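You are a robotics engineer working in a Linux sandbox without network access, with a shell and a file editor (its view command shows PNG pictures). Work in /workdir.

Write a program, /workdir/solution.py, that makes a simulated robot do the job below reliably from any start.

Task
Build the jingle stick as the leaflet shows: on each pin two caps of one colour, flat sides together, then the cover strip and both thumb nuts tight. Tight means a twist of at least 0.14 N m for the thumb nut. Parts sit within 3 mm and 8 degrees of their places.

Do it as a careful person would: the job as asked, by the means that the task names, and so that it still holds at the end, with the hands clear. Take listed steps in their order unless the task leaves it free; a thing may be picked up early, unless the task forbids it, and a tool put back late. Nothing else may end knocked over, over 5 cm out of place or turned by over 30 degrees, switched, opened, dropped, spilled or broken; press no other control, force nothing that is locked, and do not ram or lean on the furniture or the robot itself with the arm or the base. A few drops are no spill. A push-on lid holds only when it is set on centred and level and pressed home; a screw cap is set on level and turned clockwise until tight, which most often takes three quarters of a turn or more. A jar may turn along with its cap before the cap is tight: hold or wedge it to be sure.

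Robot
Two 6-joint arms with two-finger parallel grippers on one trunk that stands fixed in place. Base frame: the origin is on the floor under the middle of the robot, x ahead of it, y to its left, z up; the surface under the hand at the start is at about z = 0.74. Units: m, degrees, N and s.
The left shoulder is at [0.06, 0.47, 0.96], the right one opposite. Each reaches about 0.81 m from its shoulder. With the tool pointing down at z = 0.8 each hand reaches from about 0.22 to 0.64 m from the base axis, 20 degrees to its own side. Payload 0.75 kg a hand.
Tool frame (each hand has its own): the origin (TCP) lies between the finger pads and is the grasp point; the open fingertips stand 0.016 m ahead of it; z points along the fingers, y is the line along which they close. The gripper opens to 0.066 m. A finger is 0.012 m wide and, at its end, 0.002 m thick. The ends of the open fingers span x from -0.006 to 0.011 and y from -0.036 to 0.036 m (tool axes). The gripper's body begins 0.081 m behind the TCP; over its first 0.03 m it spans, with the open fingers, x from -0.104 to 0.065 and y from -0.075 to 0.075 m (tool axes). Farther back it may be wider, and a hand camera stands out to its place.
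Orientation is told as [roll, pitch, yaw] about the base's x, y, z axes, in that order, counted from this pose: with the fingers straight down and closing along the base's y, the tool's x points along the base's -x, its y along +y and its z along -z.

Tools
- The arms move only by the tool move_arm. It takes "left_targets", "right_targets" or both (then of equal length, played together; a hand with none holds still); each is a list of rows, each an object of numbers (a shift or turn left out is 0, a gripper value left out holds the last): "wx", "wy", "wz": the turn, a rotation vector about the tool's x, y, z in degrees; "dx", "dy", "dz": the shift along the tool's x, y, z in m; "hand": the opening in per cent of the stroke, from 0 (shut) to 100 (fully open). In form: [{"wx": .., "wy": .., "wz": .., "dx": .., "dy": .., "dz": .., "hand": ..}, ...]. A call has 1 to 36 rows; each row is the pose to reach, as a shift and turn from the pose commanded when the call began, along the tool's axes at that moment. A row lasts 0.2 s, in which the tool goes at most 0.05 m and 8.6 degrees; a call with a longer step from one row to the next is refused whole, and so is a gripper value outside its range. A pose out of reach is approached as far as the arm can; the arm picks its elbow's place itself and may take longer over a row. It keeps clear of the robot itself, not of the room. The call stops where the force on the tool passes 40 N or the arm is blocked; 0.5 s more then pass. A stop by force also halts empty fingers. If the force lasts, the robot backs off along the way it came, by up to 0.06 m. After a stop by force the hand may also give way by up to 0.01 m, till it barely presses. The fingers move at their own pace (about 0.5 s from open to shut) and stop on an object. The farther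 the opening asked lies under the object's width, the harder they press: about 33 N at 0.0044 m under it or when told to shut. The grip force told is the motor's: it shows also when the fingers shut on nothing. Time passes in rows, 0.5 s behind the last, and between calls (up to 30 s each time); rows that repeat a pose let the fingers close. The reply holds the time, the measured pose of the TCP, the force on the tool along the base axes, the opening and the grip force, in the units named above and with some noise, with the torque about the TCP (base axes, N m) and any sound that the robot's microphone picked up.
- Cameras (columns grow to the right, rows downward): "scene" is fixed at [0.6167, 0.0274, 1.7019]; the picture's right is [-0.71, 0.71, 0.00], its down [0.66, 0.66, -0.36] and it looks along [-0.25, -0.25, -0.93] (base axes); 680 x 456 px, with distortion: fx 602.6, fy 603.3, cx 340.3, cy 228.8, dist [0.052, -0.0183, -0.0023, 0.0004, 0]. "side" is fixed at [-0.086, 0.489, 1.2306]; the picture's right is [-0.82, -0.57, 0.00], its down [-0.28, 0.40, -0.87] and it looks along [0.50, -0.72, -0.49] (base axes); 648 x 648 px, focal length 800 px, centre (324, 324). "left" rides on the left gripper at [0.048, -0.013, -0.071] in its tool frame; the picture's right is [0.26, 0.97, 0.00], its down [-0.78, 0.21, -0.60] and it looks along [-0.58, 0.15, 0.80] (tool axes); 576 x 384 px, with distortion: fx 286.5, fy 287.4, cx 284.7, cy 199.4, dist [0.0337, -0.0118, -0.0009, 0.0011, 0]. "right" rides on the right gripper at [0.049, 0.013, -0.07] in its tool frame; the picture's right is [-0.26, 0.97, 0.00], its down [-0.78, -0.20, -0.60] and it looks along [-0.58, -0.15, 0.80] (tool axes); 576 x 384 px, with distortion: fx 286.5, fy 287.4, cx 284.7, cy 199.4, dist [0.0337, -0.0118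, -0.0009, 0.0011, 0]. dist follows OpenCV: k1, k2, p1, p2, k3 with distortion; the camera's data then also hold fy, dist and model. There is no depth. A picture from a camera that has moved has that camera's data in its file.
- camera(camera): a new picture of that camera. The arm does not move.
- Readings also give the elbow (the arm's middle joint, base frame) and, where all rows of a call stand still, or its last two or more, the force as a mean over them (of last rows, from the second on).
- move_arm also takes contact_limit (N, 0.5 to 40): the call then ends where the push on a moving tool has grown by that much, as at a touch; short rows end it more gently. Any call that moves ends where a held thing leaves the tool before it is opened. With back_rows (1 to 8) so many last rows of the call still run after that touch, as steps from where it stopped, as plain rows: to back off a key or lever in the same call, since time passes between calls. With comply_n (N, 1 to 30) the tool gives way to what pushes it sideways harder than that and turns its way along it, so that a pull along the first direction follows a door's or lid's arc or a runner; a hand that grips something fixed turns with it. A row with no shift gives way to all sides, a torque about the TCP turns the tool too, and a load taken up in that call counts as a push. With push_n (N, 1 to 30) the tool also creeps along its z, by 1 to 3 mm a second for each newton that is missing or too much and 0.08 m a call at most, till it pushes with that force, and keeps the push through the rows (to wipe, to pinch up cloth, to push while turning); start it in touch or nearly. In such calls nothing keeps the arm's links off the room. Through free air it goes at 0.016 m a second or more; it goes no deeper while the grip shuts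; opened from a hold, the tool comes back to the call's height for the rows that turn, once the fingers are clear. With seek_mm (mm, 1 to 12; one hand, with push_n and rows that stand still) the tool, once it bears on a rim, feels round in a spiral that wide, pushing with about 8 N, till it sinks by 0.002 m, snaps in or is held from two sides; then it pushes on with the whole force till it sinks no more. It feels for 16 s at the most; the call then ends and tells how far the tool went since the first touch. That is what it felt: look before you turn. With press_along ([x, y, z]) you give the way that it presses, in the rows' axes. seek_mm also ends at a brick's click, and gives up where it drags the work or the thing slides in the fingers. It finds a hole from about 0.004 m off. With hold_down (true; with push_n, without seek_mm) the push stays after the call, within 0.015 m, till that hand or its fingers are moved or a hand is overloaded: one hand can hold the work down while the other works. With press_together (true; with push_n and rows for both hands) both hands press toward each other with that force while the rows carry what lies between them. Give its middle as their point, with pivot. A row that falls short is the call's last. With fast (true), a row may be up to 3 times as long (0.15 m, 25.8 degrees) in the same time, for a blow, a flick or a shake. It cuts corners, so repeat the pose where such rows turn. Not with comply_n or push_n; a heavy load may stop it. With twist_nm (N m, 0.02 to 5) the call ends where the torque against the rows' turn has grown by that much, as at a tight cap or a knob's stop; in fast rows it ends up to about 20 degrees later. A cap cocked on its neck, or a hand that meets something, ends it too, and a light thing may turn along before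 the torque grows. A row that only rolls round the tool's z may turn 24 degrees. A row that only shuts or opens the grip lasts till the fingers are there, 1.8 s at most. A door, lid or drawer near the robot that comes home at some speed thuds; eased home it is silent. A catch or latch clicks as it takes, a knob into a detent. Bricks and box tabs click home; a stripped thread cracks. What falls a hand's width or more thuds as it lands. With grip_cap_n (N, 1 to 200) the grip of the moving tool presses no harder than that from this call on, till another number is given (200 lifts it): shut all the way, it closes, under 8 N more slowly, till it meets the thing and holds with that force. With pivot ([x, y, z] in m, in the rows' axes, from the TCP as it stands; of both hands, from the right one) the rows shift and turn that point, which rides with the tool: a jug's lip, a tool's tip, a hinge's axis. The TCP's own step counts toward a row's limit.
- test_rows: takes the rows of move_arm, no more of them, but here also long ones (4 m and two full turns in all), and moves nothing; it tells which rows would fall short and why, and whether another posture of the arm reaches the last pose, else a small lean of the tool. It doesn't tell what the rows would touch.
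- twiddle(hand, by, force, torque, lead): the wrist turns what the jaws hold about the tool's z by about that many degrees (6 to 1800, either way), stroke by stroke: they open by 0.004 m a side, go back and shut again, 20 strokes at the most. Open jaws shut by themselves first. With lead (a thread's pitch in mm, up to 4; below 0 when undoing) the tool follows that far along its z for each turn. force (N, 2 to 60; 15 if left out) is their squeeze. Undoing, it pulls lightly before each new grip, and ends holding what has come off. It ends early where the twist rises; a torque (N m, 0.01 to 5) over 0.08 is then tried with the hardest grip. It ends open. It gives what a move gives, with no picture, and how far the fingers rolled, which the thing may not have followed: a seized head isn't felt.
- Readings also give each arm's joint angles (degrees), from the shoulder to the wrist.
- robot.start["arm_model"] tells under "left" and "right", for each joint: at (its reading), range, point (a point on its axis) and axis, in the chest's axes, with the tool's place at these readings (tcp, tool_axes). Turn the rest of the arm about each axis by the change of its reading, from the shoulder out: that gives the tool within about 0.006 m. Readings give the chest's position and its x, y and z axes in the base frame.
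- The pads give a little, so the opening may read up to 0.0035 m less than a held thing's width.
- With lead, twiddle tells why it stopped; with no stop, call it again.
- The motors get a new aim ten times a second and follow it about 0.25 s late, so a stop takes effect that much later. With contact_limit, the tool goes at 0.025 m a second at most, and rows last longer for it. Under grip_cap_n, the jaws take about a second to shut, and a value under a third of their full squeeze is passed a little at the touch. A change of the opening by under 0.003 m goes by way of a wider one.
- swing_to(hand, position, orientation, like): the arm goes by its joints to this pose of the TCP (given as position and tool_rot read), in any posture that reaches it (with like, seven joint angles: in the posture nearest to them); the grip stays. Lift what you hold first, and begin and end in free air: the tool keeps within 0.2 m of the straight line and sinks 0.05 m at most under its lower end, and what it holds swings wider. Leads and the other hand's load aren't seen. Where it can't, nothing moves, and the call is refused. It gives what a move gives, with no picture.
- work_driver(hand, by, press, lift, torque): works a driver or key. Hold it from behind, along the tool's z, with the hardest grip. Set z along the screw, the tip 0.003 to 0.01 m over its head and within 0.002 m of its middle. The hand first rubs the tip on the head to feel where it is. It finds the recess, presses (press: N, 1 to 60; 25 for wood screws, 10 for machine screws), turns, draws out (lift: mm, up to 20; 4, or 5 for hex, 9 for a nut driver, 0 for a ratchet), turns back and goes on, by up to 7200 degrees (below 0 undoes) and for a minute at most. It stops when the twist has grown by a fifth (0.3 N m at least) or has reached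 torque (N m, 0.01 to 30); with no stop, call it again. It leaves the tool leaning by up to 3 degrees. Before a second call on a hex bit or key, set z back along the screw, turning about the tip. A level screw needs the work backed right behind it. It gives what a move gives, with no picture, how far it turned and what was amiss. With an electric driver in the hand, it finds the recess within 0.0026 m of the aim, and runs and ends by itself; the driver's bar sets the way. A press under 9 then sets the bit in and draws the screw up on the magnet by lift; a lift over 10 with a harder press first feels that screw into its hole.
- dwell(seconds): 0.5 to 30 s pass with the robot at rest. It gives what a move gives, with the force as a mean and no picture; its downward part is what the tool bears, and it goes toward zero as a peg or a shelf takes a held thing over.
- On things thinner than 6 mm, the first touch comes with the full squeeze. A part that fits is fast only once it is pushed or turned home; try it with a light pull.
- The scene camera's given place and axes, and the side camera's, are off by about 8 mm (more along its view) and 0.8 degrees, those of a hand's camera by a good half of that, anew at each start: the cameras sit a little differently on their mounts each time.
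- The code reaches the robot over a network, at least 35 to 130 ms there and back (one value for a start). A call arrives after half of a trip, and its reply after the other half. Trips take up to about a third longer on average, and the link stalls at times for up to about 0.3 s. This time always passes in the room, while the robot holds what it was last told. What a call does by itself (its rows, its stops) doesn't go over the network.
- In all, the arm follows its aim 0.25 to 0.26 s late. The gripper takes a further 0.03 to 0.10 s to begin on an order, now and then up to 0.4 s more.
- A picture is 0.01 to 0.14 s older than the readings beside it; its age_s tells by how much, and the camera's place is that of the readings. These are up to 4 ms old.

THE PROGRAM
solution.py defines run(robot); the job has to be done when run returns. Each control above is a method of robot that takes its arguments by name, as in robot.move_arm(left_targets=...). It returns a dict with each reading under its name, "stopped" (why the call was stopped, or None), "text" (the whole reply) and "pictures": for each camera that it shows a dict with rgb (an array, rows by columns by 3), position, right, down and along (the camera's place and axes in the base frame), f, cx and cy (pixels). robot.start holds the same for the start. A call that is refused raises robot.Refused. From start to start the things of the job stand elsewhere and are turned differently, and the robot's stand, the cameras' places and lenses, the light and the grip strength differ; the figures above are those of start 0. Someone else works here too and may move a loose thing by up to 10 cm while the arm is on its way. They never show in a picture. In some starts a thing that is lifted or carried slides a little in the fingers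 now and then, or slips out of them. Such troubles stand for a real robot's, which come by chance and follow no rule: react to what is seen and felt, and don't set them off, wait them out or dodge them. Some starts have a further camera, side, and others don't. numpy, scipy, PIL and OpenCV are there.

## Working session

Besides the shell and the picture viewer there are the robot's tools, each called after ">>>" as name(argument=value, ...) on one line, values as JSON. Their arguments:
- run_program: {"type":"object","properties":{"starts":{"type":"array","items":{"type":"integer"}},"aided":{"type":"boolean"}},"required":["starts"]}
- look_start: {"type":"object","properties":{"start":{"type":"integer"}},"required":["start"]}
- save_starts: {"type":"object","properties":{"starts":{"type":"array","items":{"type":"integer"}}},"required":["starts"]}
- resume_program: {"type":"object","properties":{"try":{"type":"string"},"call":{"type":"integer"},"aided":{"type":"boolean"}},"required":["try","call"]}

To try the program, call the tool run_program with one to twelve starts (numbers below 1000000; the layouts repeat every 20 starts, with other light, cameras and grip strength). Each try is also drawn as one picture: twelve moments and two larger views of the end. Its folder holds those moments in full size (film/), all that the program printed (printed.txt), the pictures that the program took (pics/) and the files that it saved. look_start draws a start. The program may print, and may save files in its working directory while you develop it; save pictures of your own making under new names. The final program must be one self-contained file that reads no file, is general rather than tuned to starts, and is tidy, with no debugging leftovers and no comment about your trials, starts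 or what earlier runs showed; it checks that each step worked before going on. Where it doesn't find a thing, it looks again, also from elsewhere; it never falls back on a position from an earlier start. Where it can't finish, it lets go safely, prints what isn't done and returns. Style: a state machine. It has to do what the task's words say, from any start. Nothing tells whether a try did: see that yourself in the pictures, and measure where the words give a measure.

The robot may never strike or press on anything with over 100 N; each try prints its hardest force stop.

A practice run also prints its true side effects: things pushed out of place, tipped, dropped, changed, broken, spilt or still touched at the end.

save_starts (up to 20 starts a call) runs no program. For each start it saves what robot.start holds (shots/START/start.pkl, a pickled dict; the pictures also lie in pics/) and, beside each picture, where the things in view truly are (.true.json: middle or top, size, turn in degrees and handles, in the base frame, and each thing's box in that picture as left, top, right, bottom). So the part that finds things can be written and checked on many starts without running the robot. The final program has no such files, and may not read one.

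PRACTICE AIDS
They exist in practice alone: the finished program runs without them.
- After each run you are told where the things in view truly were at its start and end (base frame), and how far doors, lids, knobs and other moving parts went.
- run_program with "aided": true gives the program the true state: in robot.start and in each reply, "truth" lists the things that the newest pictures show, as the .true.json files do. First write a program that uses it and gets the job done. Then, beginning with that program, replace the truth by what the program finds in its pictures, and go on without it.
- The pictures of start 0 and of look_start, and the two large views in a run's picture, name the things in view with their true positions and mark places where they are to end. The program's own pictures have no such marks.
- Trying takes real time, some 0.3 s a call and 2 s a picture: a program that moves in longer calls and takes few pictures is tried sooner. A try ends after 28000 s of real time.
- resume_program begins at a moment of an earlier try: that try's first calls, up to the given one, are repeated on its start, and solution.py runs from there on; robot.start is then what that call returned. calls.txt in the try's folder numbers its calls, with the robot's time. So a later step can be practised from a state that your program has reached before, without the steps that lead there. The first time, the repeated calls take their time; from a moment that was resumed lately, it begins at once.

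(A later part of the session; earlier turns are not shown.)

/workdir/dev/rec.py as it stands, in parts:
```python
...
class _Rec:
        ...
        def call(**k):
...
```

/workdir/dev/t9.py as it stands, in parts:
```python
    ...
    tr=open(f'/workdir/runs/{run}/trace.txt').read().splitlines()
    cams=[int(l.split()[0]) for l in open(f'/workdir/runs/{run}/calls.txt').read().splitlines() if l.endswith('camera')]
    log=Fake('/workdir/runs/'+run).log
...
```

View /workdir/runs/035_start74/film.png

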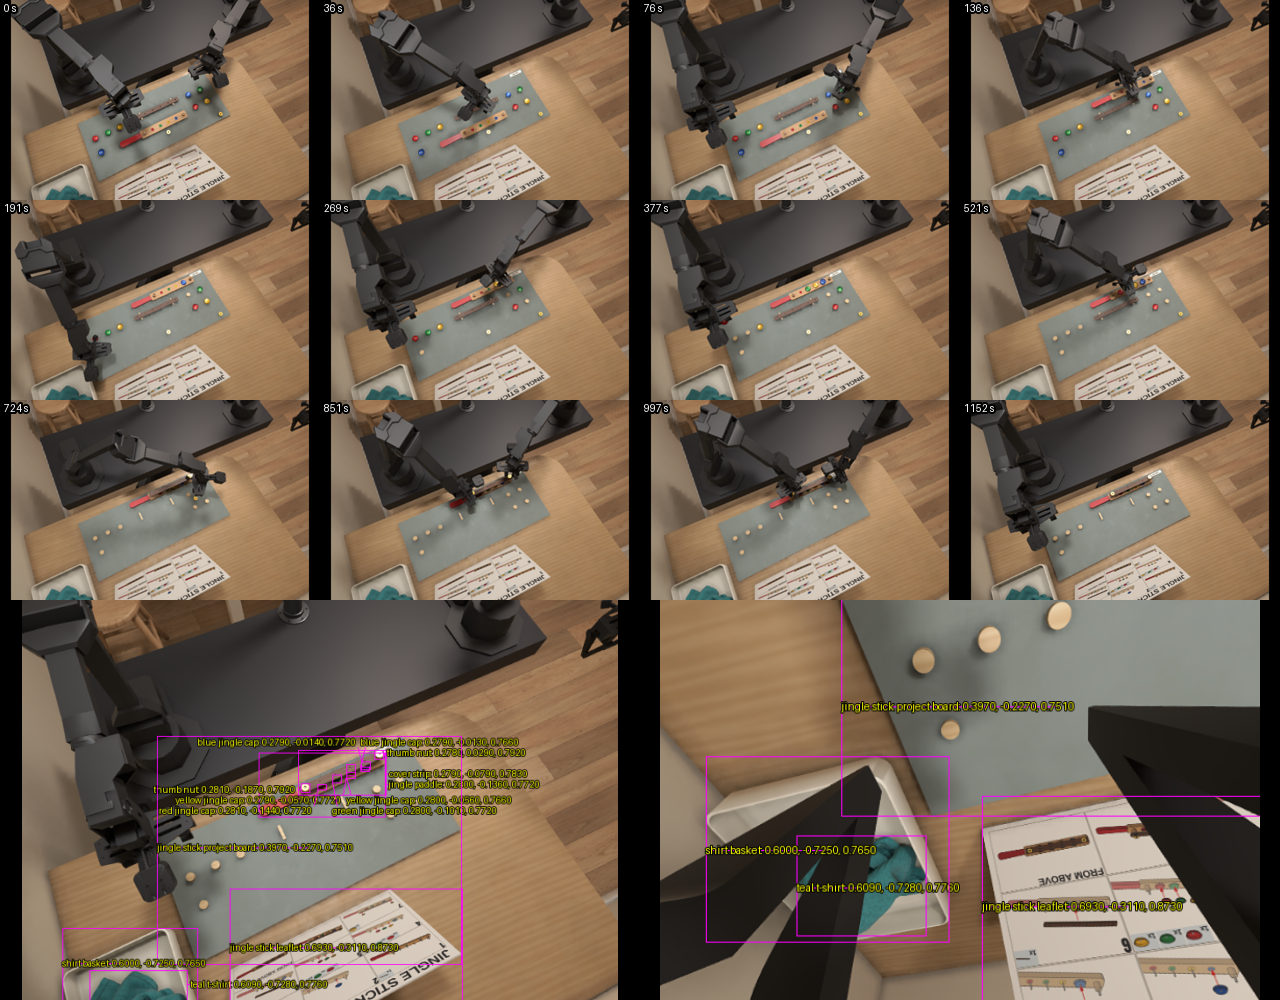

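>>> run_program(starts=[77,78,79,61,65])

```text
start 77: the program ran to its end; ended at 1088 s after 658 calls; force stops 0; side effects: none; picture: runs/036_start77/film.png
truly, at the start (base frame, m): jingle paddle middle [0.392, -0.138, 0.772], turned -89.0 degrees; blue jingle cap middle [0.302, 0.102, 0.76], turned 91.0 degrees; blue jingle cap middle [0.386, -0.411, 0.76], turned 91.0 degrees; yellow jingle cap middle [0.376, 0.174, 0.76], turned 91.0 degrees; yellow jingle cap middle [0.309, -0.288, 0.76], turned 91.0 degrees; green jingle cap middle [0.31, -0.353, 0.76], turned 91.0 degrees; green jingle cap middle [0.301, 0.172, 0.76], turned 91.0 degrees; red jingle cap middle [0.311, -0.418, 0.76], turned 91.0 degrees; red jingle cap middle [0.377, 0.104, 0.76], turned 91.0 degrees; cover strip middle [0.301, -0.083, 0.76], turned -89.0 degrees; thumb nut middle [0.456, 0.065, 0.754], turned -119.0 degrees; thumb nut middle [0.263, -0.143, 0.754], turned -46.0 degrees; jingle stick project board middle [0.346, -0.112, 0.751], turned -89.0 degrees; jingle stick leaflet middle [0.667, -0.16, 0.873], turned -95.0 degrees
truly, at the end (base frame, m): jingle paddle middle [0.388, -0.142, 0.772], turned -88.0 degrees; blue jingle cap middle [0.383, -0.019, 0.766], turned 122.0 degrees; blue jingle cap middle [0.384, -0.019, 0.772], turned 136.0 degrees; yellow jingle cap middle [0.385, -0.062, 0.766], turned 31.0 degrees; yellow jingle cap middle [0.385, -0.063, 0.772], turned 108.0 degrees; green jingle cap middle [0.386, -0.107, 0.766], turned 108.0 degrees; green jingle cap middle [0.386, -0.106, 0.772], turned -102.0 degrees; red jingle cap middle [0.388, -0.151, 0.766], turned 122.0 degrees; red jingle cap middle [0.388, -0.151, 0.772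], turned -131.0 degrees; cover strip middle [0.386, -0.085, 0.783], turned -88.0 degrees; thumb nut middle [0.382, 0.023, 0.792], turned -112.0 degrees; thumb nut middle [0.39, -0.193, 0.792], turned -105.0 degrees; teal t-shirt middle [0.56, -0.628, 0.776], its own corners (two of the hem, then the upper outer ends) [[0.555, -0.549, 0.745], [0.563, -0.621, 0.745], [0.461, -0.677, 0.745], [0.636, -0.573, 0.745]], the middle of its top edge [0.537, -0.712, 0.749], 20% lying open; shirt basket middle [0.55, -0.624, 0.765], turned -180.0 degrees
The jingle stick is built.

start 78: the program ran to its end; ended at 1031 s after 639 calls; force stops 0; side effects: none; picture: runs/036_start78/film.png
truly, at the start (base frame, m): jingle paddle middle [0.4, -0.052, 0.772], turned -90.0 degrees; blue jingle cap middle [0.315, 0.19, 0.76], turned 90.0 degrees; blue jingle cap middle [0.39, -0.325, 0.76], turned 90.0 degrees; yellow jingle cap middle [0.39, 0.26, 0.76], turned 90.0 degrees; yellow jingle cap middle [0.315, -0.2, 0.76], turned 90.0 degrees; green jingle cap middle [0.315, -0.265, 0.76], turned 90.0 degrees; green jingle cap middle [0.315, 0.26, 0.76], turned 90.0 degrees; red jingle cap middle [0.315, -0.33, 0.76], turned 90.0 degrees; red jingle cap middle [0.39, 0.19, 0.76], turned 90.0 degrees; cover strip middle [0.31, 0.005, 0.76], turned -90.0 degrees; thumb nut middle [0.333, 0.349, 0.745], turned 60.0 degrees; thumb nut middle [0.465, -0.176, 0.754], turned 32.0 degrees; jingle stick project board middle [0.355, -0.025, 0.751], turned -90.0 degrees; jingle stick leaflet middle [0.654, -0.032, 0.873], turned -88.0 degrees
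truly, at the end (base frame, m): jingle paddle middle [0.391, -0.05, 0.772], turned -90.0 degrees; blue jingle cap middle [0.391, 0.074, 0.766], turned 89.0 degrees; blue jingle cap middle [0.391, 0.073, 0.772], turned 64.0 degrees; yellow jingle cap middle [0.393, 0.03, 0.766], turned 58.0 degrees; yellow jingle cap middle [0.392, 0.03, 0.772], turned 73.0 degrees; green jingle cap middle [0.392, -0.014, 0.766], turned 102.0 degrees; green jingle cap middle [0.393, -0.014, 0.772], turned 44.0 degrees; red jingle cap middle [0.391, -0.058, 0.766], turned 103.0 degrees; red jingle cap middle [0.392, -0.058, 0.772], turned 89.0 degrees; cover strip middle [0.391, 0.007, 0.783], turned -90.0 degrees; thumb nut middle [0.392, 0.115, 0.792], turned 46.0 degrees; thumb nut middle [0.391, -0.101, 0.792], turned -5.0 degrees; teal t-shirt middle [0.559, -0.528, 0.776], its own corners (two of the hem, then the upper outer ends) [[0.555, -0.449, 0.745], [0.563, -0.521, 0.745], [0.461, -0.577, 0.745], [0.636, -0.473, 0.745]], the middle of its top edge [0.536, -0.612, 0.749], 20% lying open; shirt basket middle [0.55, -0.525, 0.765], turned -180.0 degrees
The jingle stick is built.

start 79: the program ran to its end; ended at 1088 s after 675 calls; force stops 0; side effects: none; picture: runs/036_start79/film.png
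truly, at the start (base frame, m): jingle paddle middle [0.436, -0.195, 0.772], turned -90.0 degrees; blue jingle cap middle [0.353, 0.047, 0.76], turned 90.0 degrees; blue jingle cap middle [0.425, -0.468, 0.76], turned 90.0 degrees; yellow jingle cap middle [0.428, 0.117, 0.76], turned 90.0 degrees; yellow jingle cap middle [0.35, -0.343, 0.76], turned 90.0 degrees; green jingle cap middle [0.35, -0.408, 0.76], turned 90.0 degrees; green jingle cap middle [0.353, 0.117, 0.76], turned 90.0 degrees; red jingle cap middle [0.35, -0.473, 0.76], turned 90.0 degrees; red jingle cap middle [0.428, 0.047, 0.76], turned 90.0 degrees; cover strip middle [0.347, -0.138, 0.76], turned -90.0 degrees; thumb nut middle [0.287, 0.161, 0.754], turned -155.0 degrees; thumb nut middle [0.504, -0.18, 0.754], turned 38.0 degrees; jingle stick project board middle [0.391, -0.168, 0.751], turned -90.0 degrees; jingle stick leaflet middle [0.693, -0.141, 0.873], turned -97.0 degrees
truly, at the end (base frame, m): jingle paddle middle [0.278, -0.161, 0.772], turned -90.0 degrees; blue jingle cap middle [0.278, -0.038, 0.766], turned 89.0 degrees; blue jingle cap middle [0.278, -0.037, 0.772], turned 148.0 degrees; yellow jingle cap middle [0.277, -0.082, 0.766], turned 45.0 degrees; yellow jingle cap middle [0.277, -0.082, 0.772], turned 119.0 degrees; green jingle cap middle [0.277, -0.126, 0.766], turned 134.0 degrees; green jingle cap middle [0.277, -0.126, 0.772], turned 44.0 degrees; red jingle cap middle [0.278, -0.169, 0.766], turned 150.0 degrees; red jingle cap middle [0.278, -0.169, 0.772], turned 136.0 degrees; cover strip middle [0.278, -0.104, 0.783], turned -90.0 degrees; thumb nut middle [0.278, 0.004, 0.792], turned -173.0 degrees; thumb nut middle [0.278, -0.212, 0.792],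 turned -10.0 degrees; teal t-shirt middle [0.609, -0.678, 0.776], its own corners (two of the hem, then the upper outer ends) [[0.605, -0.599, 0.745], [0.613, -0.671, 0.745], [0.511, -0.727, 0.745], [0.686, -0.623, 0.745]], the middle of its top edge [0.586, -0.762, 0.749], 20% lying open; shirt basket middle [0.6, -0.675, 0.765], turned -180.0 degrees; jingle stick project board middle [0.391, -0.168, 0.751], turned -90.0 degrees
The jingle stick is built.

start 61: the program ran to its end; ended at 715 s after 443 calls; force stops 1, the hardest at 49 N; side effects: none; picture: runs/036_start61/film.png
truly, at the start (base frame, m): jingle paddle middle [0.434, -0.201, 0.772], turned -91.0 degrees; blue jingle cap middle [0.354, 0.042, 0.76], turned 89.0 degrees; blue jingle cap middle [0.419, -0.474, 0.76], turned 89.0 degrees; yellow jingle cap middle [0.43, 0.111, 0.76], turned 89.0 degrees; yellow jingle cap middle [0.346, -0.348, 0.76], turned 89.0 degrees; green jingle cap middle [0.345, -0.413, 0.76], turned 89.0 degrees; green jingle cap middle [0.355, 0.112, 0.76], turned 89.0 degrees; red jingle cap middle [0.344, -0.478, 0.76], turned 89.0 degrees; red jingle cap middle [0.429, 0.041, 0.76], turned 89.0 degrees; cover strip middle [0.345, -0.143, 0.76], turned -91.0 degrees; thumb nut middle [0.507, -0.069, 0.754], turned 84.0 degrees; thumb nut middle [0.488, -0.318, 0.754], turned -164.0 degrees; jingle stick project board middle [0.39, -0.174, 0.751], turned -91.0 degrees; jingle stick leaflet middle [0.712, -0.118, 0.873], turned -102.0 degrees
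truly, at the end (base frame, m): jingle paddle middle [0.389, -0.175, 0.772], turned -91.0 degrees; blue jingle cap middle [0.391, -0.052, 0.766], turned 28.0 degrees; blue jingle cap middle [0.39, -0.052, 0.772], turned 146.0 degrees; yellow jingle cap middle [0.389, -0.096, 0.766], turned 14.0 degrees; yellow jingle cap middle [0.389, -0.096, 0.772], turned 167.0 degrees; green jingle cap middle [0.39, -0.141, 0.766], turned 114.0 degrees; green jingle cap middle [0.39, -0.14, 0.772], turned -6.0 degrees; red jingle cap middle [0.388, -0.182, 0.766], turned 106.0 degrees; red jingle cap middle [0.387, -0.184, 0.772], turned 49.0 degrees; cover strip middle [0.35, -0.139, 0.76], turned -90.0 degrees; thumb nut middle [0.507, -0.069, 0.754], turned 84.0 degrees; thumb nut middle [0.488, -0.317, 0.754], turned -164.0 degrees; teal t-shirt middle [0.609, -0.678, 0.776], its own corners (two of the hem, then the upper outer ends) [[0.605, -0.599, 0.745], [0.613, -0.671, 0.745], [0.511, -0.727, 0.745], [0.686, -0.623, 0.745]], the middle of its top edge [0.586, -0.762, 0.749], 20% lying open; shirt basket middle [0.6, -0.675, 0.765], turned -180.0 degrees; jingle stick project board middle [0.39, -0.173, 0.751], turned -91.0 degrees
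set_down: stopped in row 9 (right hand): the held thing left the tool; the commanded pose is now the measured one
pick: the fingers did not close on the paddle
pick: the yellow cap is not where it was
pick: stopped in row 6 (right hand): the force on the tool passed its limit at 49 N (the readings are from after the stop); the commanded pose is now the measured one
there is no way to bring the cover strip to its place
Not done: the cover strip is not in place; the thumb nut at the head is not in place; the thumb nut at the handle is not in place

start 65: the program ran to its end; ended at 1126 s after 688 calls; force stops 0; side effects: none; picture: runs/036_start65/film.png
truly, at the start (base frame, m): jingle paddle middle [0.491, -0.192, 0.772], turned -90.0 degrees; blue jingle cap middle [0.406, 0.05, 0.76], turned 90.0 degrees; blue jingle cap middle [0.481, -0.465, 0.76], turned 90.0 degrees; yellow jingle cap middle [0.481, 0.12, 0.76], turned 90.0 degrees; yellow jingle cap middle [0.406, -0.34, 0.76], turned 90.0 degrees; green jingle cap middle [0.406, -0.405, 0.76], turned 90.0 degrees; green jingle cap middle [0.406, 0.12, 0.76], turned 90.0 degrees; red jingle cap middle [0.406, -0.47, 0.76], turned 90.0 degrees; red jingle cap middle [0.481, 0.05, 0.76], turned 90.0 degrees; cover strip middle [0.401, -0.135, 0.76], turned -90.0 degrees; thumb nut middle [0.543, -0.032, 0.754], turned 90.0 degrees; thumb nut middle [0.468, -0.518, 0.754], turned 114.0 degrees; jingle stick project board middle [0.446, -0.165, 0.751], turned -90.0 degrees; jingle stick leaflet middle [0.77, -0.233, 0.873], turned -92.0 degrees
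truly, at the end (base frame, m): jingle paddle middle [0.329, -0.147, 0.772], turned -90.0 degrees; blue jingle cap middle [0.329, -0.026, 0.766], turned 77.0 degrees; blue jingle cap middle [0.328, -0.025, 0.772], turned 150.0 degrees; yellow jingle cap middle [0.329, -0.069, 0.766], turned 77.0 degrees; yellow jingle cap middle [0.328, -0.069, 0.772], turned 136.0 degrees; green jingle cap middle [0.329, -0.113, 0.766], turned 135.0 degrees; green jingle cap middle [0.329, -0.113, 0.772], turned 108.0 degrees; red jingle cap middle [0.329, -0.158, 0.766], turned 136.0 degrees; red jingle cap middle [0.329, -0.157, 0.772], turned 92.0 degrees; cover strip middle [0.328, -0.091, 0.783], turned -89.0 degrees; thumb nut middle [0.329, -0.198, 0.792], turned 102.0 degrees; thumb nut middle [0.328, 0.018, 0.792], turned 154.0 degrees; teal t-shirt middle [0.659, -0.678, 0.776], its own corners (two of the hem, then the upper outer ends) [[0.655, -0.599, 0.745], [0.663, -0.671, 0.745], [0.561, -0.727, 0.745], [0.736, -0.623, 0.745]], the middle of its top edge [0.636, -0.762, 0.749], 20% lying open; shirt basket middle [0.65, -0.675, 0.765], turned -180.0 degrees; jingle stick project board middle [0.446, -0.165, 0.751], turned -90.0 degrees
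The jingle stick is built.
```

```bash
cd /workdir; tail -40 runs/035_start74/calls.txt | cut -c1-220; ls runs/035_start74/pics | tail -5; ls runs/035_start74/pics | wc -l
```

```text
657 1082.6 s move_arm
658 1084.2 s move_arm
659 1085.7 s move_arm
660 1086.7 s move_arm
661 1093.3 s move_arm
662 1094.3 s move_arm
663 1097.5 s move_arm
664 1097.5 s camera
665 1098.8 s move_arm
666 1100.3 s move_arm
667 1101.9 s move_arm
668 1103.5 s move_arm
669 1105.1 s move_arm
670 1106.7 s move_arm
671 1107.6 s move_arm
672 1112.7 s move_arm
673 1113.7 s move_arm
674 1115.1 s move_arm
675 1115.1 s camera
676 1116.8 s move_arm
677 1118.4 s move_arm
678 1120.0 s move_arm
679 1121.5 s move_arm
680 1123.1 s move_arm
681 1124.7 s move_arm
682 1125.7 s move_arm
683 1126.4 s move_arm
684 1127.2 s move_arm
685 1128.0 s move_arm
686 1128.8 s move_arm
687 1129.7 s move_arm
688 1131.9 s move_arm
689 1132.9 s move_arm
690 1136.4 s move_arm
691 1141.4 s move_arm
692 1143.6 s move_arm
693 1143.7 s camera
694 1147.1 s move_arm
695 1147.2 s camera
696 1152.0 s move_arm
729_right.png
747_right.json
747_right.png
749_right.json
749_right.png
386
```

View /workdir/runs/036_start61/film.png

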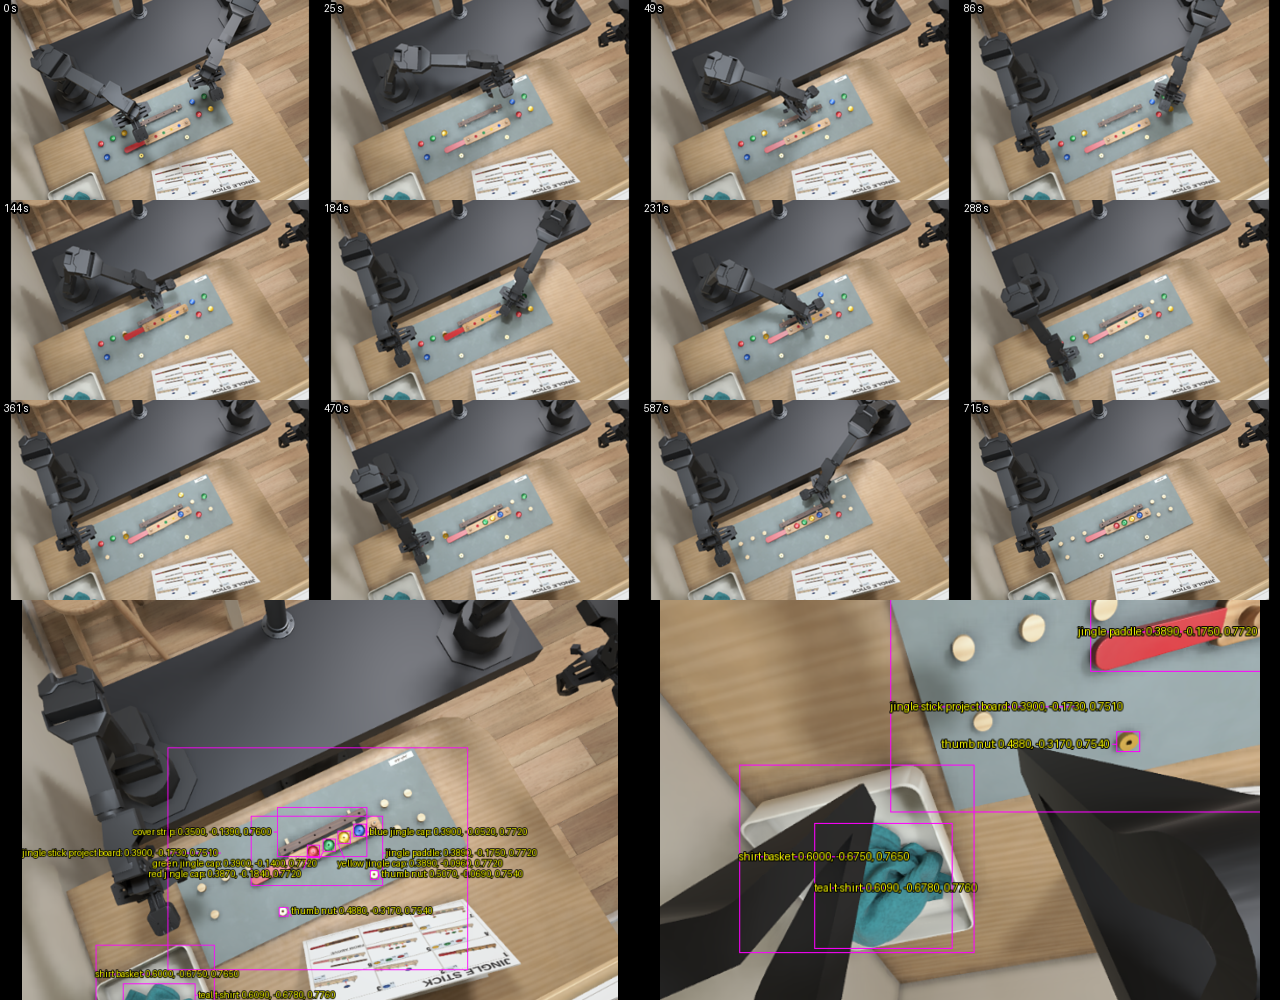

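```bash
cd /workdir; cat runs/036_start61/printed.txt; awk '{printf "%s:%s%s ", $1, $2, substr($4,1,1)}' runs/036_start61/calls.txt | fold -w 200; echo; ls runs/036_start61/pics | grep png | tr '\n' ' ' | fold -w 200; cat dev/pics.py; cat dev/rec.py
```

```text
set_down: stopped in row 9 (right hand): the held thing left the tool; the commanded pose is now the measured one
pick: the fingers did not close on the paddle
pick: the yellow cap is not where it was
pick: stopped in row 6 (right hand): the force on the tool passed its limit at 49 N (the readings are from after the stop); the commanded pose is now the measured one
there is no way to bring the cover strip to its place
Not done: the cover strip is not in place; the thumb nut at the head is not in place; the thumb nut at the handle is not in place
1:2.9m 2:5.5m 3:5.5c 4:7.3m 5:7.4c 6:10.5m 7:10.6c 8:12.6m 9:12.7c 10:17.6m 11:20.1m 12:20.2c 13:22.0m 14:22.1c 15:25.1m 16:25.1c 17:27.2m 18:27.2c 19:31.1m 20:31.2c 21:34.0m 22:34.1c 23:37.1m 24:37.2
c 25:41.1m 26:41.1c 27:43.6m 28:43.6c 29:46.5m 30:46.5c 31:49.0m 32:49.0c 33:51.6m 34:51.9c 35:56.4m 36:56.4c 37:61.1m 38:65.4m 39:65.5c 40:68.1m 41:68.2c 42:72.3m 43:72.3c 44:74.9m 45:75.0c 46:78.5m 
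47:78.6c 48:81.0m 49:81.1c 50:85.5m 51:85.6c 52:119.3m 53:123.1m 54:123.2c 55:125.2m 56:125.2c 57:127.9m 58:129.1m 59:129.1c 60:131.1m 61:132.9m 62:134.4m 63:136.4m 64:136.4c 65:139.2m 66:140.0m 67:14
1.0m 68:143.6m 69:146.0m 70:146.1c 71:149.4m 72:149.4c 73:153.9m 74:154.0c 75:163.7m 76:169.1m 77:169.2c 78:171.2m 79:171.2c 80:173.2m 81:174.5m 82:174.6c 83:176.1m 84:177.7m 85:178.9m 86:180.4m 87:18
2.0m 88:183.6m 89:184.8m 90:186.2m 91:188.2m 92:188.3c 93:190.2m 94:190.3c 95:191.9m 96:193.7m 97:194.7m 98:197.3m 99:199.5m 100:199.5c 101:205.5m 102:209.5m 103:209.6c 104:211.6m 105:211.7c 106:214.6
m 107:215.7m 108:215.8c 109:218.1m 110:220.0m 111:221.6m 112:223.1m 113:224.7m 114:226.2m 115:228.0m 116:231.1m 117:234.1m 118:234.2c 119:238.4m 120:238.4c 121:240.2m 122:240.3c 123:242.6m 124:244.0m 
125:244.1c 126:245.6m 127:247.4m 128:248.4m 129:250.4m 130:250.5c 131:253.2m 132:253.2c 133:254.9m 134:254.9c 135:256.8m 136:256.9c 137:258.5m 138:260.5m 139:262.1m 140:262.2c 141:264.0m 142:265.7m 14
3:268.3m 144:268.3c 145:272.4m 146:272.4c 147:278.2m 148:278.2c 149:280.2m 150:280.3c 151:282.0m 152:283.4m 153:283.5c 154:285.0m 155:286.6m 156:288.4m 157:289.4m 158:291.4m 159:291.4c 160:295.8m 161:
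295.8c 162:297.5m 163:297.5c 164:299.5m 165:299.5c 166:301.1m 167:302.7m 168:304.2m 169:305.8m 170:307.4m 171:307.4c 172:309.1m 173:310.5m 174:313.1m 175:313.2c 176:317.0m 177:317.1c 178:323.6m 179:32
8.7m 180:328.8c 181:330.8m 182:330.9c 183:332.9m 184:334.2m 185:334.3c 186:335.8m 187:337.6m 188:339.1m 189:341.1m 190:341.2c 191:343.9m 192:343.9c 193:345.4m 194:347.1m 195:348.7m 196:349.7m 197:352.
3m 198:354.9m 199:355.0c 200:361.0m 201:366.9m 202:366.9c 203:368.7m 204:368.8c 205:370.6m 206:372.2m 207:372.3c 208:373.8m 209:375.6m 210:377.2m 211:378.8m 212:380.4m 213:381.9m 214:383.4m 215:385.4m
 216:385.4c 217:387.7m 218:387.8c 219:389.3m 220:389.4c 221:391.2m 222:391.3c 223:392.9m 224:394.5m 225:396.1m 226:396.1c 227:397.8m 228:399.4m 229:399.4c 230:400.9m 231:401.0c 232:402.7m 233:402.7c 2
34:404.2m 235:405.7m 236:407.3m 237:407.4c 238:409.4m 239:410.4m 240:413.0m 241:413.0c 242:417.1m 243:417.1c 244:422.4m 245:422.5c 246:424.5m 247:424.6c 248:426.3m 249:427.7m 250:427.7c 251:429.3m 252
:430.9m 253:432.5m 254:434.0m 255:436.0m 256:436.1c 257:439.5m 258:439.5c 259:441.2m 260:441.2c 261:443.1m 262:443.1c 263:444.6m 264:445.8m 265:447.3m 266:447.4c 267:449.0m 268:450.0m 269:452.6m 270:4
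52.7c 271:456.5m 272:456.5c 273:460.4m 274:460.5c 275:465.0m 276:465.0c 277:467.0m 278:467.1c 279:469.0m 280:470.4m 281:470.4c 282:472.0m 283:473.6m 284:474.5m 285:476.5m 286:476.6c 287:480.1m 288:480
.1c 289:481.8m 290:481.8c 291:484.3m 292:484.3c 293:485.8m 294:487.4m 295:488.9m 296:489.0c 297:490.4m 298:491.7m 299:494.3m 300:494.4c 301:498.4m 302:498.5c 303:502.5m 304:502.6c 305:504.6m 306:504.6
c 307:506.3m 308:507.9m 309:509.7m 310:509.8c 311:512.8m 312:512.9c 313:514.9m 314:514.9c 315:518.7m 316:518.8c 317:521.0m 318:521.0c 319:524.4m 320:526.0m 321:526.0c 322:528.6m 323:530.2m 324:531.6m 
325:533.6m 326:533.7c 327:537.4m 328:537.5c 329:539.0m 330:539.0c 331:540.9m 332:541.0c 333:542.4m 334:543.6m 335:545.1m 336:546.7m 337:546.8c 338:548.2m 339:549.5m 340:552.1m 341:552.1c 342:556.6m 34
3:556.7c 344:562.3m 345:567.4m 346:567.4c 347:569.4m 348:569.5c 349:571.4m 350:572.8m 351:572.9c 352:574.4m 353:576.2m 354:577.7m 355:579.8m 356:579.9c 357:582.4m 358:582.5c 359:584.1m 360:585.7m 361:
586.6m 362:589.2m 363:591.9m 364:591.9c 365:597.6m 366:603.5m 367:603.5c 368:605.3m 369:605.4c 370:607.3m 371:608.4m 372:608.5c 373:610.0m 374:611.8m 375:613.4m 376:615.0m 377:616.5m 378:618.0m 379:62
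0.0m 380:620.1c 381:622.7m 382:622.8c 383:624.2m 384:624.3c 385:626.3m 386:626.4c 387:627.8m 388:629.4m 389:631.0m 390:631.0c 391:632.9m 392:633.8m 393:636.4m 394:636.5c 395:640.5m 396:640.6c 397:644.
8m 398:644.9c 399:646.9m 400:646.9c 401:649.0m 402:650.5m 403:650.6c 404:652.1m 405:654.1m 406:655.6m 407:657.5m 408:657.6c 409:660.3m 410:660.4c 411:661.8m 412:661.8c 413:664.0m 414:664.0c 415:665.5m
 416:667.1m 417:668.6m 418:670.2m 419:671.8m 420:673.4m 421:673.4c 422:675.0m 423:676.0m 424:678.6m 425:678.6c 426:682.5m 427:682.6c 428:688.9m 429:689.0c 430:691.0m 431:691.0c 432:693.5m 433:694.9m 4
34:695.0c 435:696.5m 436:698.3m 437:700.0m 438:701.9m 439:703.7m 440:705.3m 441:706.3m 442:709.1m 443:714.6m 
000_left.png 000_right.png 000_scene.png 000_side.png 004_left.png 006_left.png 009_left.png 011_left.png 015_right.png 017_right.png 020_right.png 022_right.png 025_right.png 027_right.png 030_right.
png 032_right.png 035_right.png 037_right.png 040_right.png 042_right.png 045_right.png 049_left.png 051_left.png 054_left.png 056_left.png 059_left.png 061_left.png 064_left.png 068_right.png 070_rig
ht.png 074_right.png 080_right.png 087_right.png 089_right.png 092_right.png 096_left.png 098_left.png 102_left.png 113_left.png 115_left.png 122_left.png 126_right.png 128_right.png 131_right.png 143
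_right.png 145_right.png 147_right.png 151_right.png 156_right.png 158_right.png 160_right.png 162_right.png 167_right.png 171_right.png 174_right.png 176_right.png 178_right.png 181_right.png 188_rig
ht.png 190_right.png 192_right.png 194_right.png 201_right.png 205_right.png 207_right.png 211_left.png 213_left.png 216_left.png 222_left.png 224_left.png 231_left.png 235_right.png 237_right.png 240
_right.png 250_right.png 252_right.png 254_right.png 256_right.png 260_right.png 263_right.png 266_right.png 268_right.png 272_right.png 276_right.png 278_right.png 281_right.png 283_right.png 286_rig
ht.png 292_right.png 294_right.png 296_right.png 298_right.png 303_right.png 307_right.png 309_right.png 311_right.png 313_right.png 315_right.png 319_right.png 324_right.png 326_right.png 328_right.p
ng 330_right.png 334_right.png 338_right.png 341_right.png 343_right.png 345_right.png 349_right.png 351_right.png 353_right.png 355_right.png 357_right.png 361_right.png 366_right.png 368_right.png 3
70_right.png 372_right.png 377_right.png 381_right.png 384_right.png 387_left.png 389_left.png 392_left.png 397_left.png 399_left.png 406_left.png 409_right.png 411_right.png 414_right.png 423_right.p
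ng 425_right.png 427_right.png 429_right.png 433_right.png 437_right.png 439_right.png 441_right.png 443_right.png 446_right.png 452_right.png 454_right.png 456_right.png 458_right.png 465_right.png 4
69_right.png 471_right.png 474_right.png 476_right.png 479_right.png """usage: pics.py RUN cols scale call call ... -> v/a.png (raw pictures taken by those calls)"""
import sys; sys.path.insert(0,'/workdir/dev')
from replay import *
run,cols,s=sys.argv[1],int(sys.argv[2]),float(sys.argv[3])
f=Fake('/workdir/runs/'+run); base=eval(open(f'/workdir/runs/{run}/resume.txt').read()); base=base[1] if base else 0
ims=[]; crop=None
for c in sys.argv[4:]:
    if c.startswith('crop='): crop=list(map(int,c[5:].split(','))); continue
    i=int(c)-base-1
    while f.log[i][0]!='camera': i-=1
    p=list(f.log[i][2]['pictures'].values())[0]; im=cv2.imread(p['file'])
    im=cv2.resize(im,(576,384))
    if crop: im=im[crop[1]:crop[3],crop[0]:crop[2]]
    im=cv2.resize(im,None,fx=s,fy=s,interpolation=cv2.INTER_CUBIC if s>1 else cv2.INTER_AREA)
    cv2.putText(im,str(i+base+1),(3,14),0,.5,(0,255,255),1); ims.append(im)
while len(ims)%cols: ims.append(ims[0]*0)
cv2.imwrite('/workdir/v/a.png',np.vstack([np.hstack(ims[i:i+cols]) for i in range(0,len(ims),cols)]))


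# ---- dev recorder
import pickle as _pickle, time as _time, traceback as _tb, os as _os, sys as _sys
_real_run = run
_RESUME = None
class _Rec:
    def __init__(s, robot):
        s._r = robot; s.start = robot.start; s.Refused = robot.Refused; s.log = []
    def __getattr__(s, name):
        def call(**k):
            try:
                r = getattr(s._r, name)(**k)
            except s.Refused as e:
                s.log.append((name, k, {'refused': str(e)})); raise
            c = dict(r); c['pictures'] = {n: {a: b for a, b in p.items() if a != 'rgb'} for n, p in r.get('pictures', {}).items()}
            s.log.append((name, k, c))
            if r.get('stopped'): note('STOPPED', name, r['stopped'])
            return r
        return call
class _P(_pickle.Pickler):
    def persistent_id(s, o):
        if isinstance(o, type) and globals().get(o.__name__) is o and o.__module__ == Pose.__module__: return o.__name__
        if o is _REC[0]: return 'robot'
class _U(_pickle.Unpickler):
    def persistent_load(s, k): return _REC[0] if k == 'robot' else globals()[k]
def _ROOT(r):
    b = eval(open('/workdir/runs/%s/resume.txt' % r).read())
    return _ROOT(b[0]) if b else r
_REC = [None]; _BASE = [0]
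def checkpoint(job, state):
    if not hasattr(_REC[0], '_r'): return
    _os.makedirs('cp', exist_ok=True)
    if any(p.views for p in job.bench.loose + [job.bench.paddle]): return
    _P(open('cp/%d.pkl' % (len(_REC[0].log) + _BASE[0]), 'wb')).dump((job, state))
def run(robot):
    rec = _REC[0] = _Rec(robot)
    try:
        if _RESUME:
            _BASE[0] = _RESUME[1]
            job, state = _U(open('/workdir/runs/%s/cp/%d.pkl' % _RESUME[:2], 'rb')).load()
            job.setbacks = []
            for p in job.bench.loose + [job.bench.paddle]: p.__dict__.setdefault('sought', 0)
            job.__dict__.setdefault('turns', 0.0); job.__dict__.setdefault('errand', job.place)
            for s in job.bench.seats: s.__dict__.setdefault('twists', []); s.__dict__.setdefault('screwed', False)
            globals().get('_patch', lambda job: 0)(job)
            for a in job.arms: a.chain = Chain(_pickle.load(open('/workdir/runs/%s/log.pkl' % _ROOT(_RESUME[0]), 'rb'))[0], a.side)
            job.run(getattr(job, _RESUME[2] or state))
        else:
            _real_run(rec)
    finally:
        st = dict(robot.start); st['pictures'] = {n: {a: b for a, b in p.items() if a != 'rgb'} for n, p in st.get('pictures', {}).items()}
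        _pickle.dump((st, rec.log), open('log.pkl', 'wb'))
        open('resume.txt', 'w').write(repr(_RESUME))
        open('trace.txt', 'w').write('\n'.join(_TRACE) + '\n')
_TRACE = []
def _fmt(x):
    if isinstance(x, np.ndarray): return '[' + ' '.join(_fmt(float(v)) for v in x.ravel()) + ']'
    if isinstance(x, float): return ('%.4f' if abs(x) < 1 and _fmt.fine else '%.2f' if abs(x) < 10 else '%.1f') % x if x != int(x) else '%d' % x
    return str(x)
def note(*a):
    out = []
    for x in a:
        _fmt.fine = isinstance(x, (float, np.ndarray)) and np.abs(x).max() < 0.9 and (np.ndim(x) == 0 or 0.7 < np.ravel(x)[-1] and np.size(x) == 3)
        out.append(_fmt(x))
    n = getattr(_REC[0], 'i', None) if not hasattr(_REC[0], '_r') else len(_REC[0].log)
    _TRACE.append('%d ' % ((n or 0) + _BASE[0]) + ' '.join(out))
```

```bash
cd /workdir; cat > dev/rawpics.py <<'EOF'
"""usage: rawpics.py RUN cols scale call... -> v/a.png; works without a dev log"""
import sys, glob, cv2, numpy as np
run, cols, s = sys.argv[1], int(sys.argv[2]), float(sys.argv[3])
calls = [int(l.split()[0]) for l in open(f'/workdir/runs/{run}/calls.txt') if l.split()[-1] == 'camera']
files = [f for f in sorted(glob.glob(f'/workdir/runs/{run}/pics/*.png')) if '/000_' not in f]
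print(len(calls), len(files))
m = dict(zip(calls, files)); ims = []
for c in map(int, sys.argv[4:]):
    while c not in m: c -= 1
    im = cv2.resize(cv2.imread(m[c]), None, fx=s, fy=s, interpolation=cv2.INTER_AREA)
    cv2.putText(im, str(c), (3, 14), 0, .5, (0, 255, 255), 1); ims.append(im)
while len(ims) % cols: ims.append(ims[0] * 0)
cv2.imwrite('/workdir/v/a.png', np.vstack([np.hstack(ims[i:i + cols]) for i in range(0, len(ims), cols)]))
EOF
python dev/rawpics.py 036_start61 4 0.7 59 64 70 72 74 77 105 108 118 304 306 310 312 314 316 318 321 326 435 441
```

```text
146 146
```

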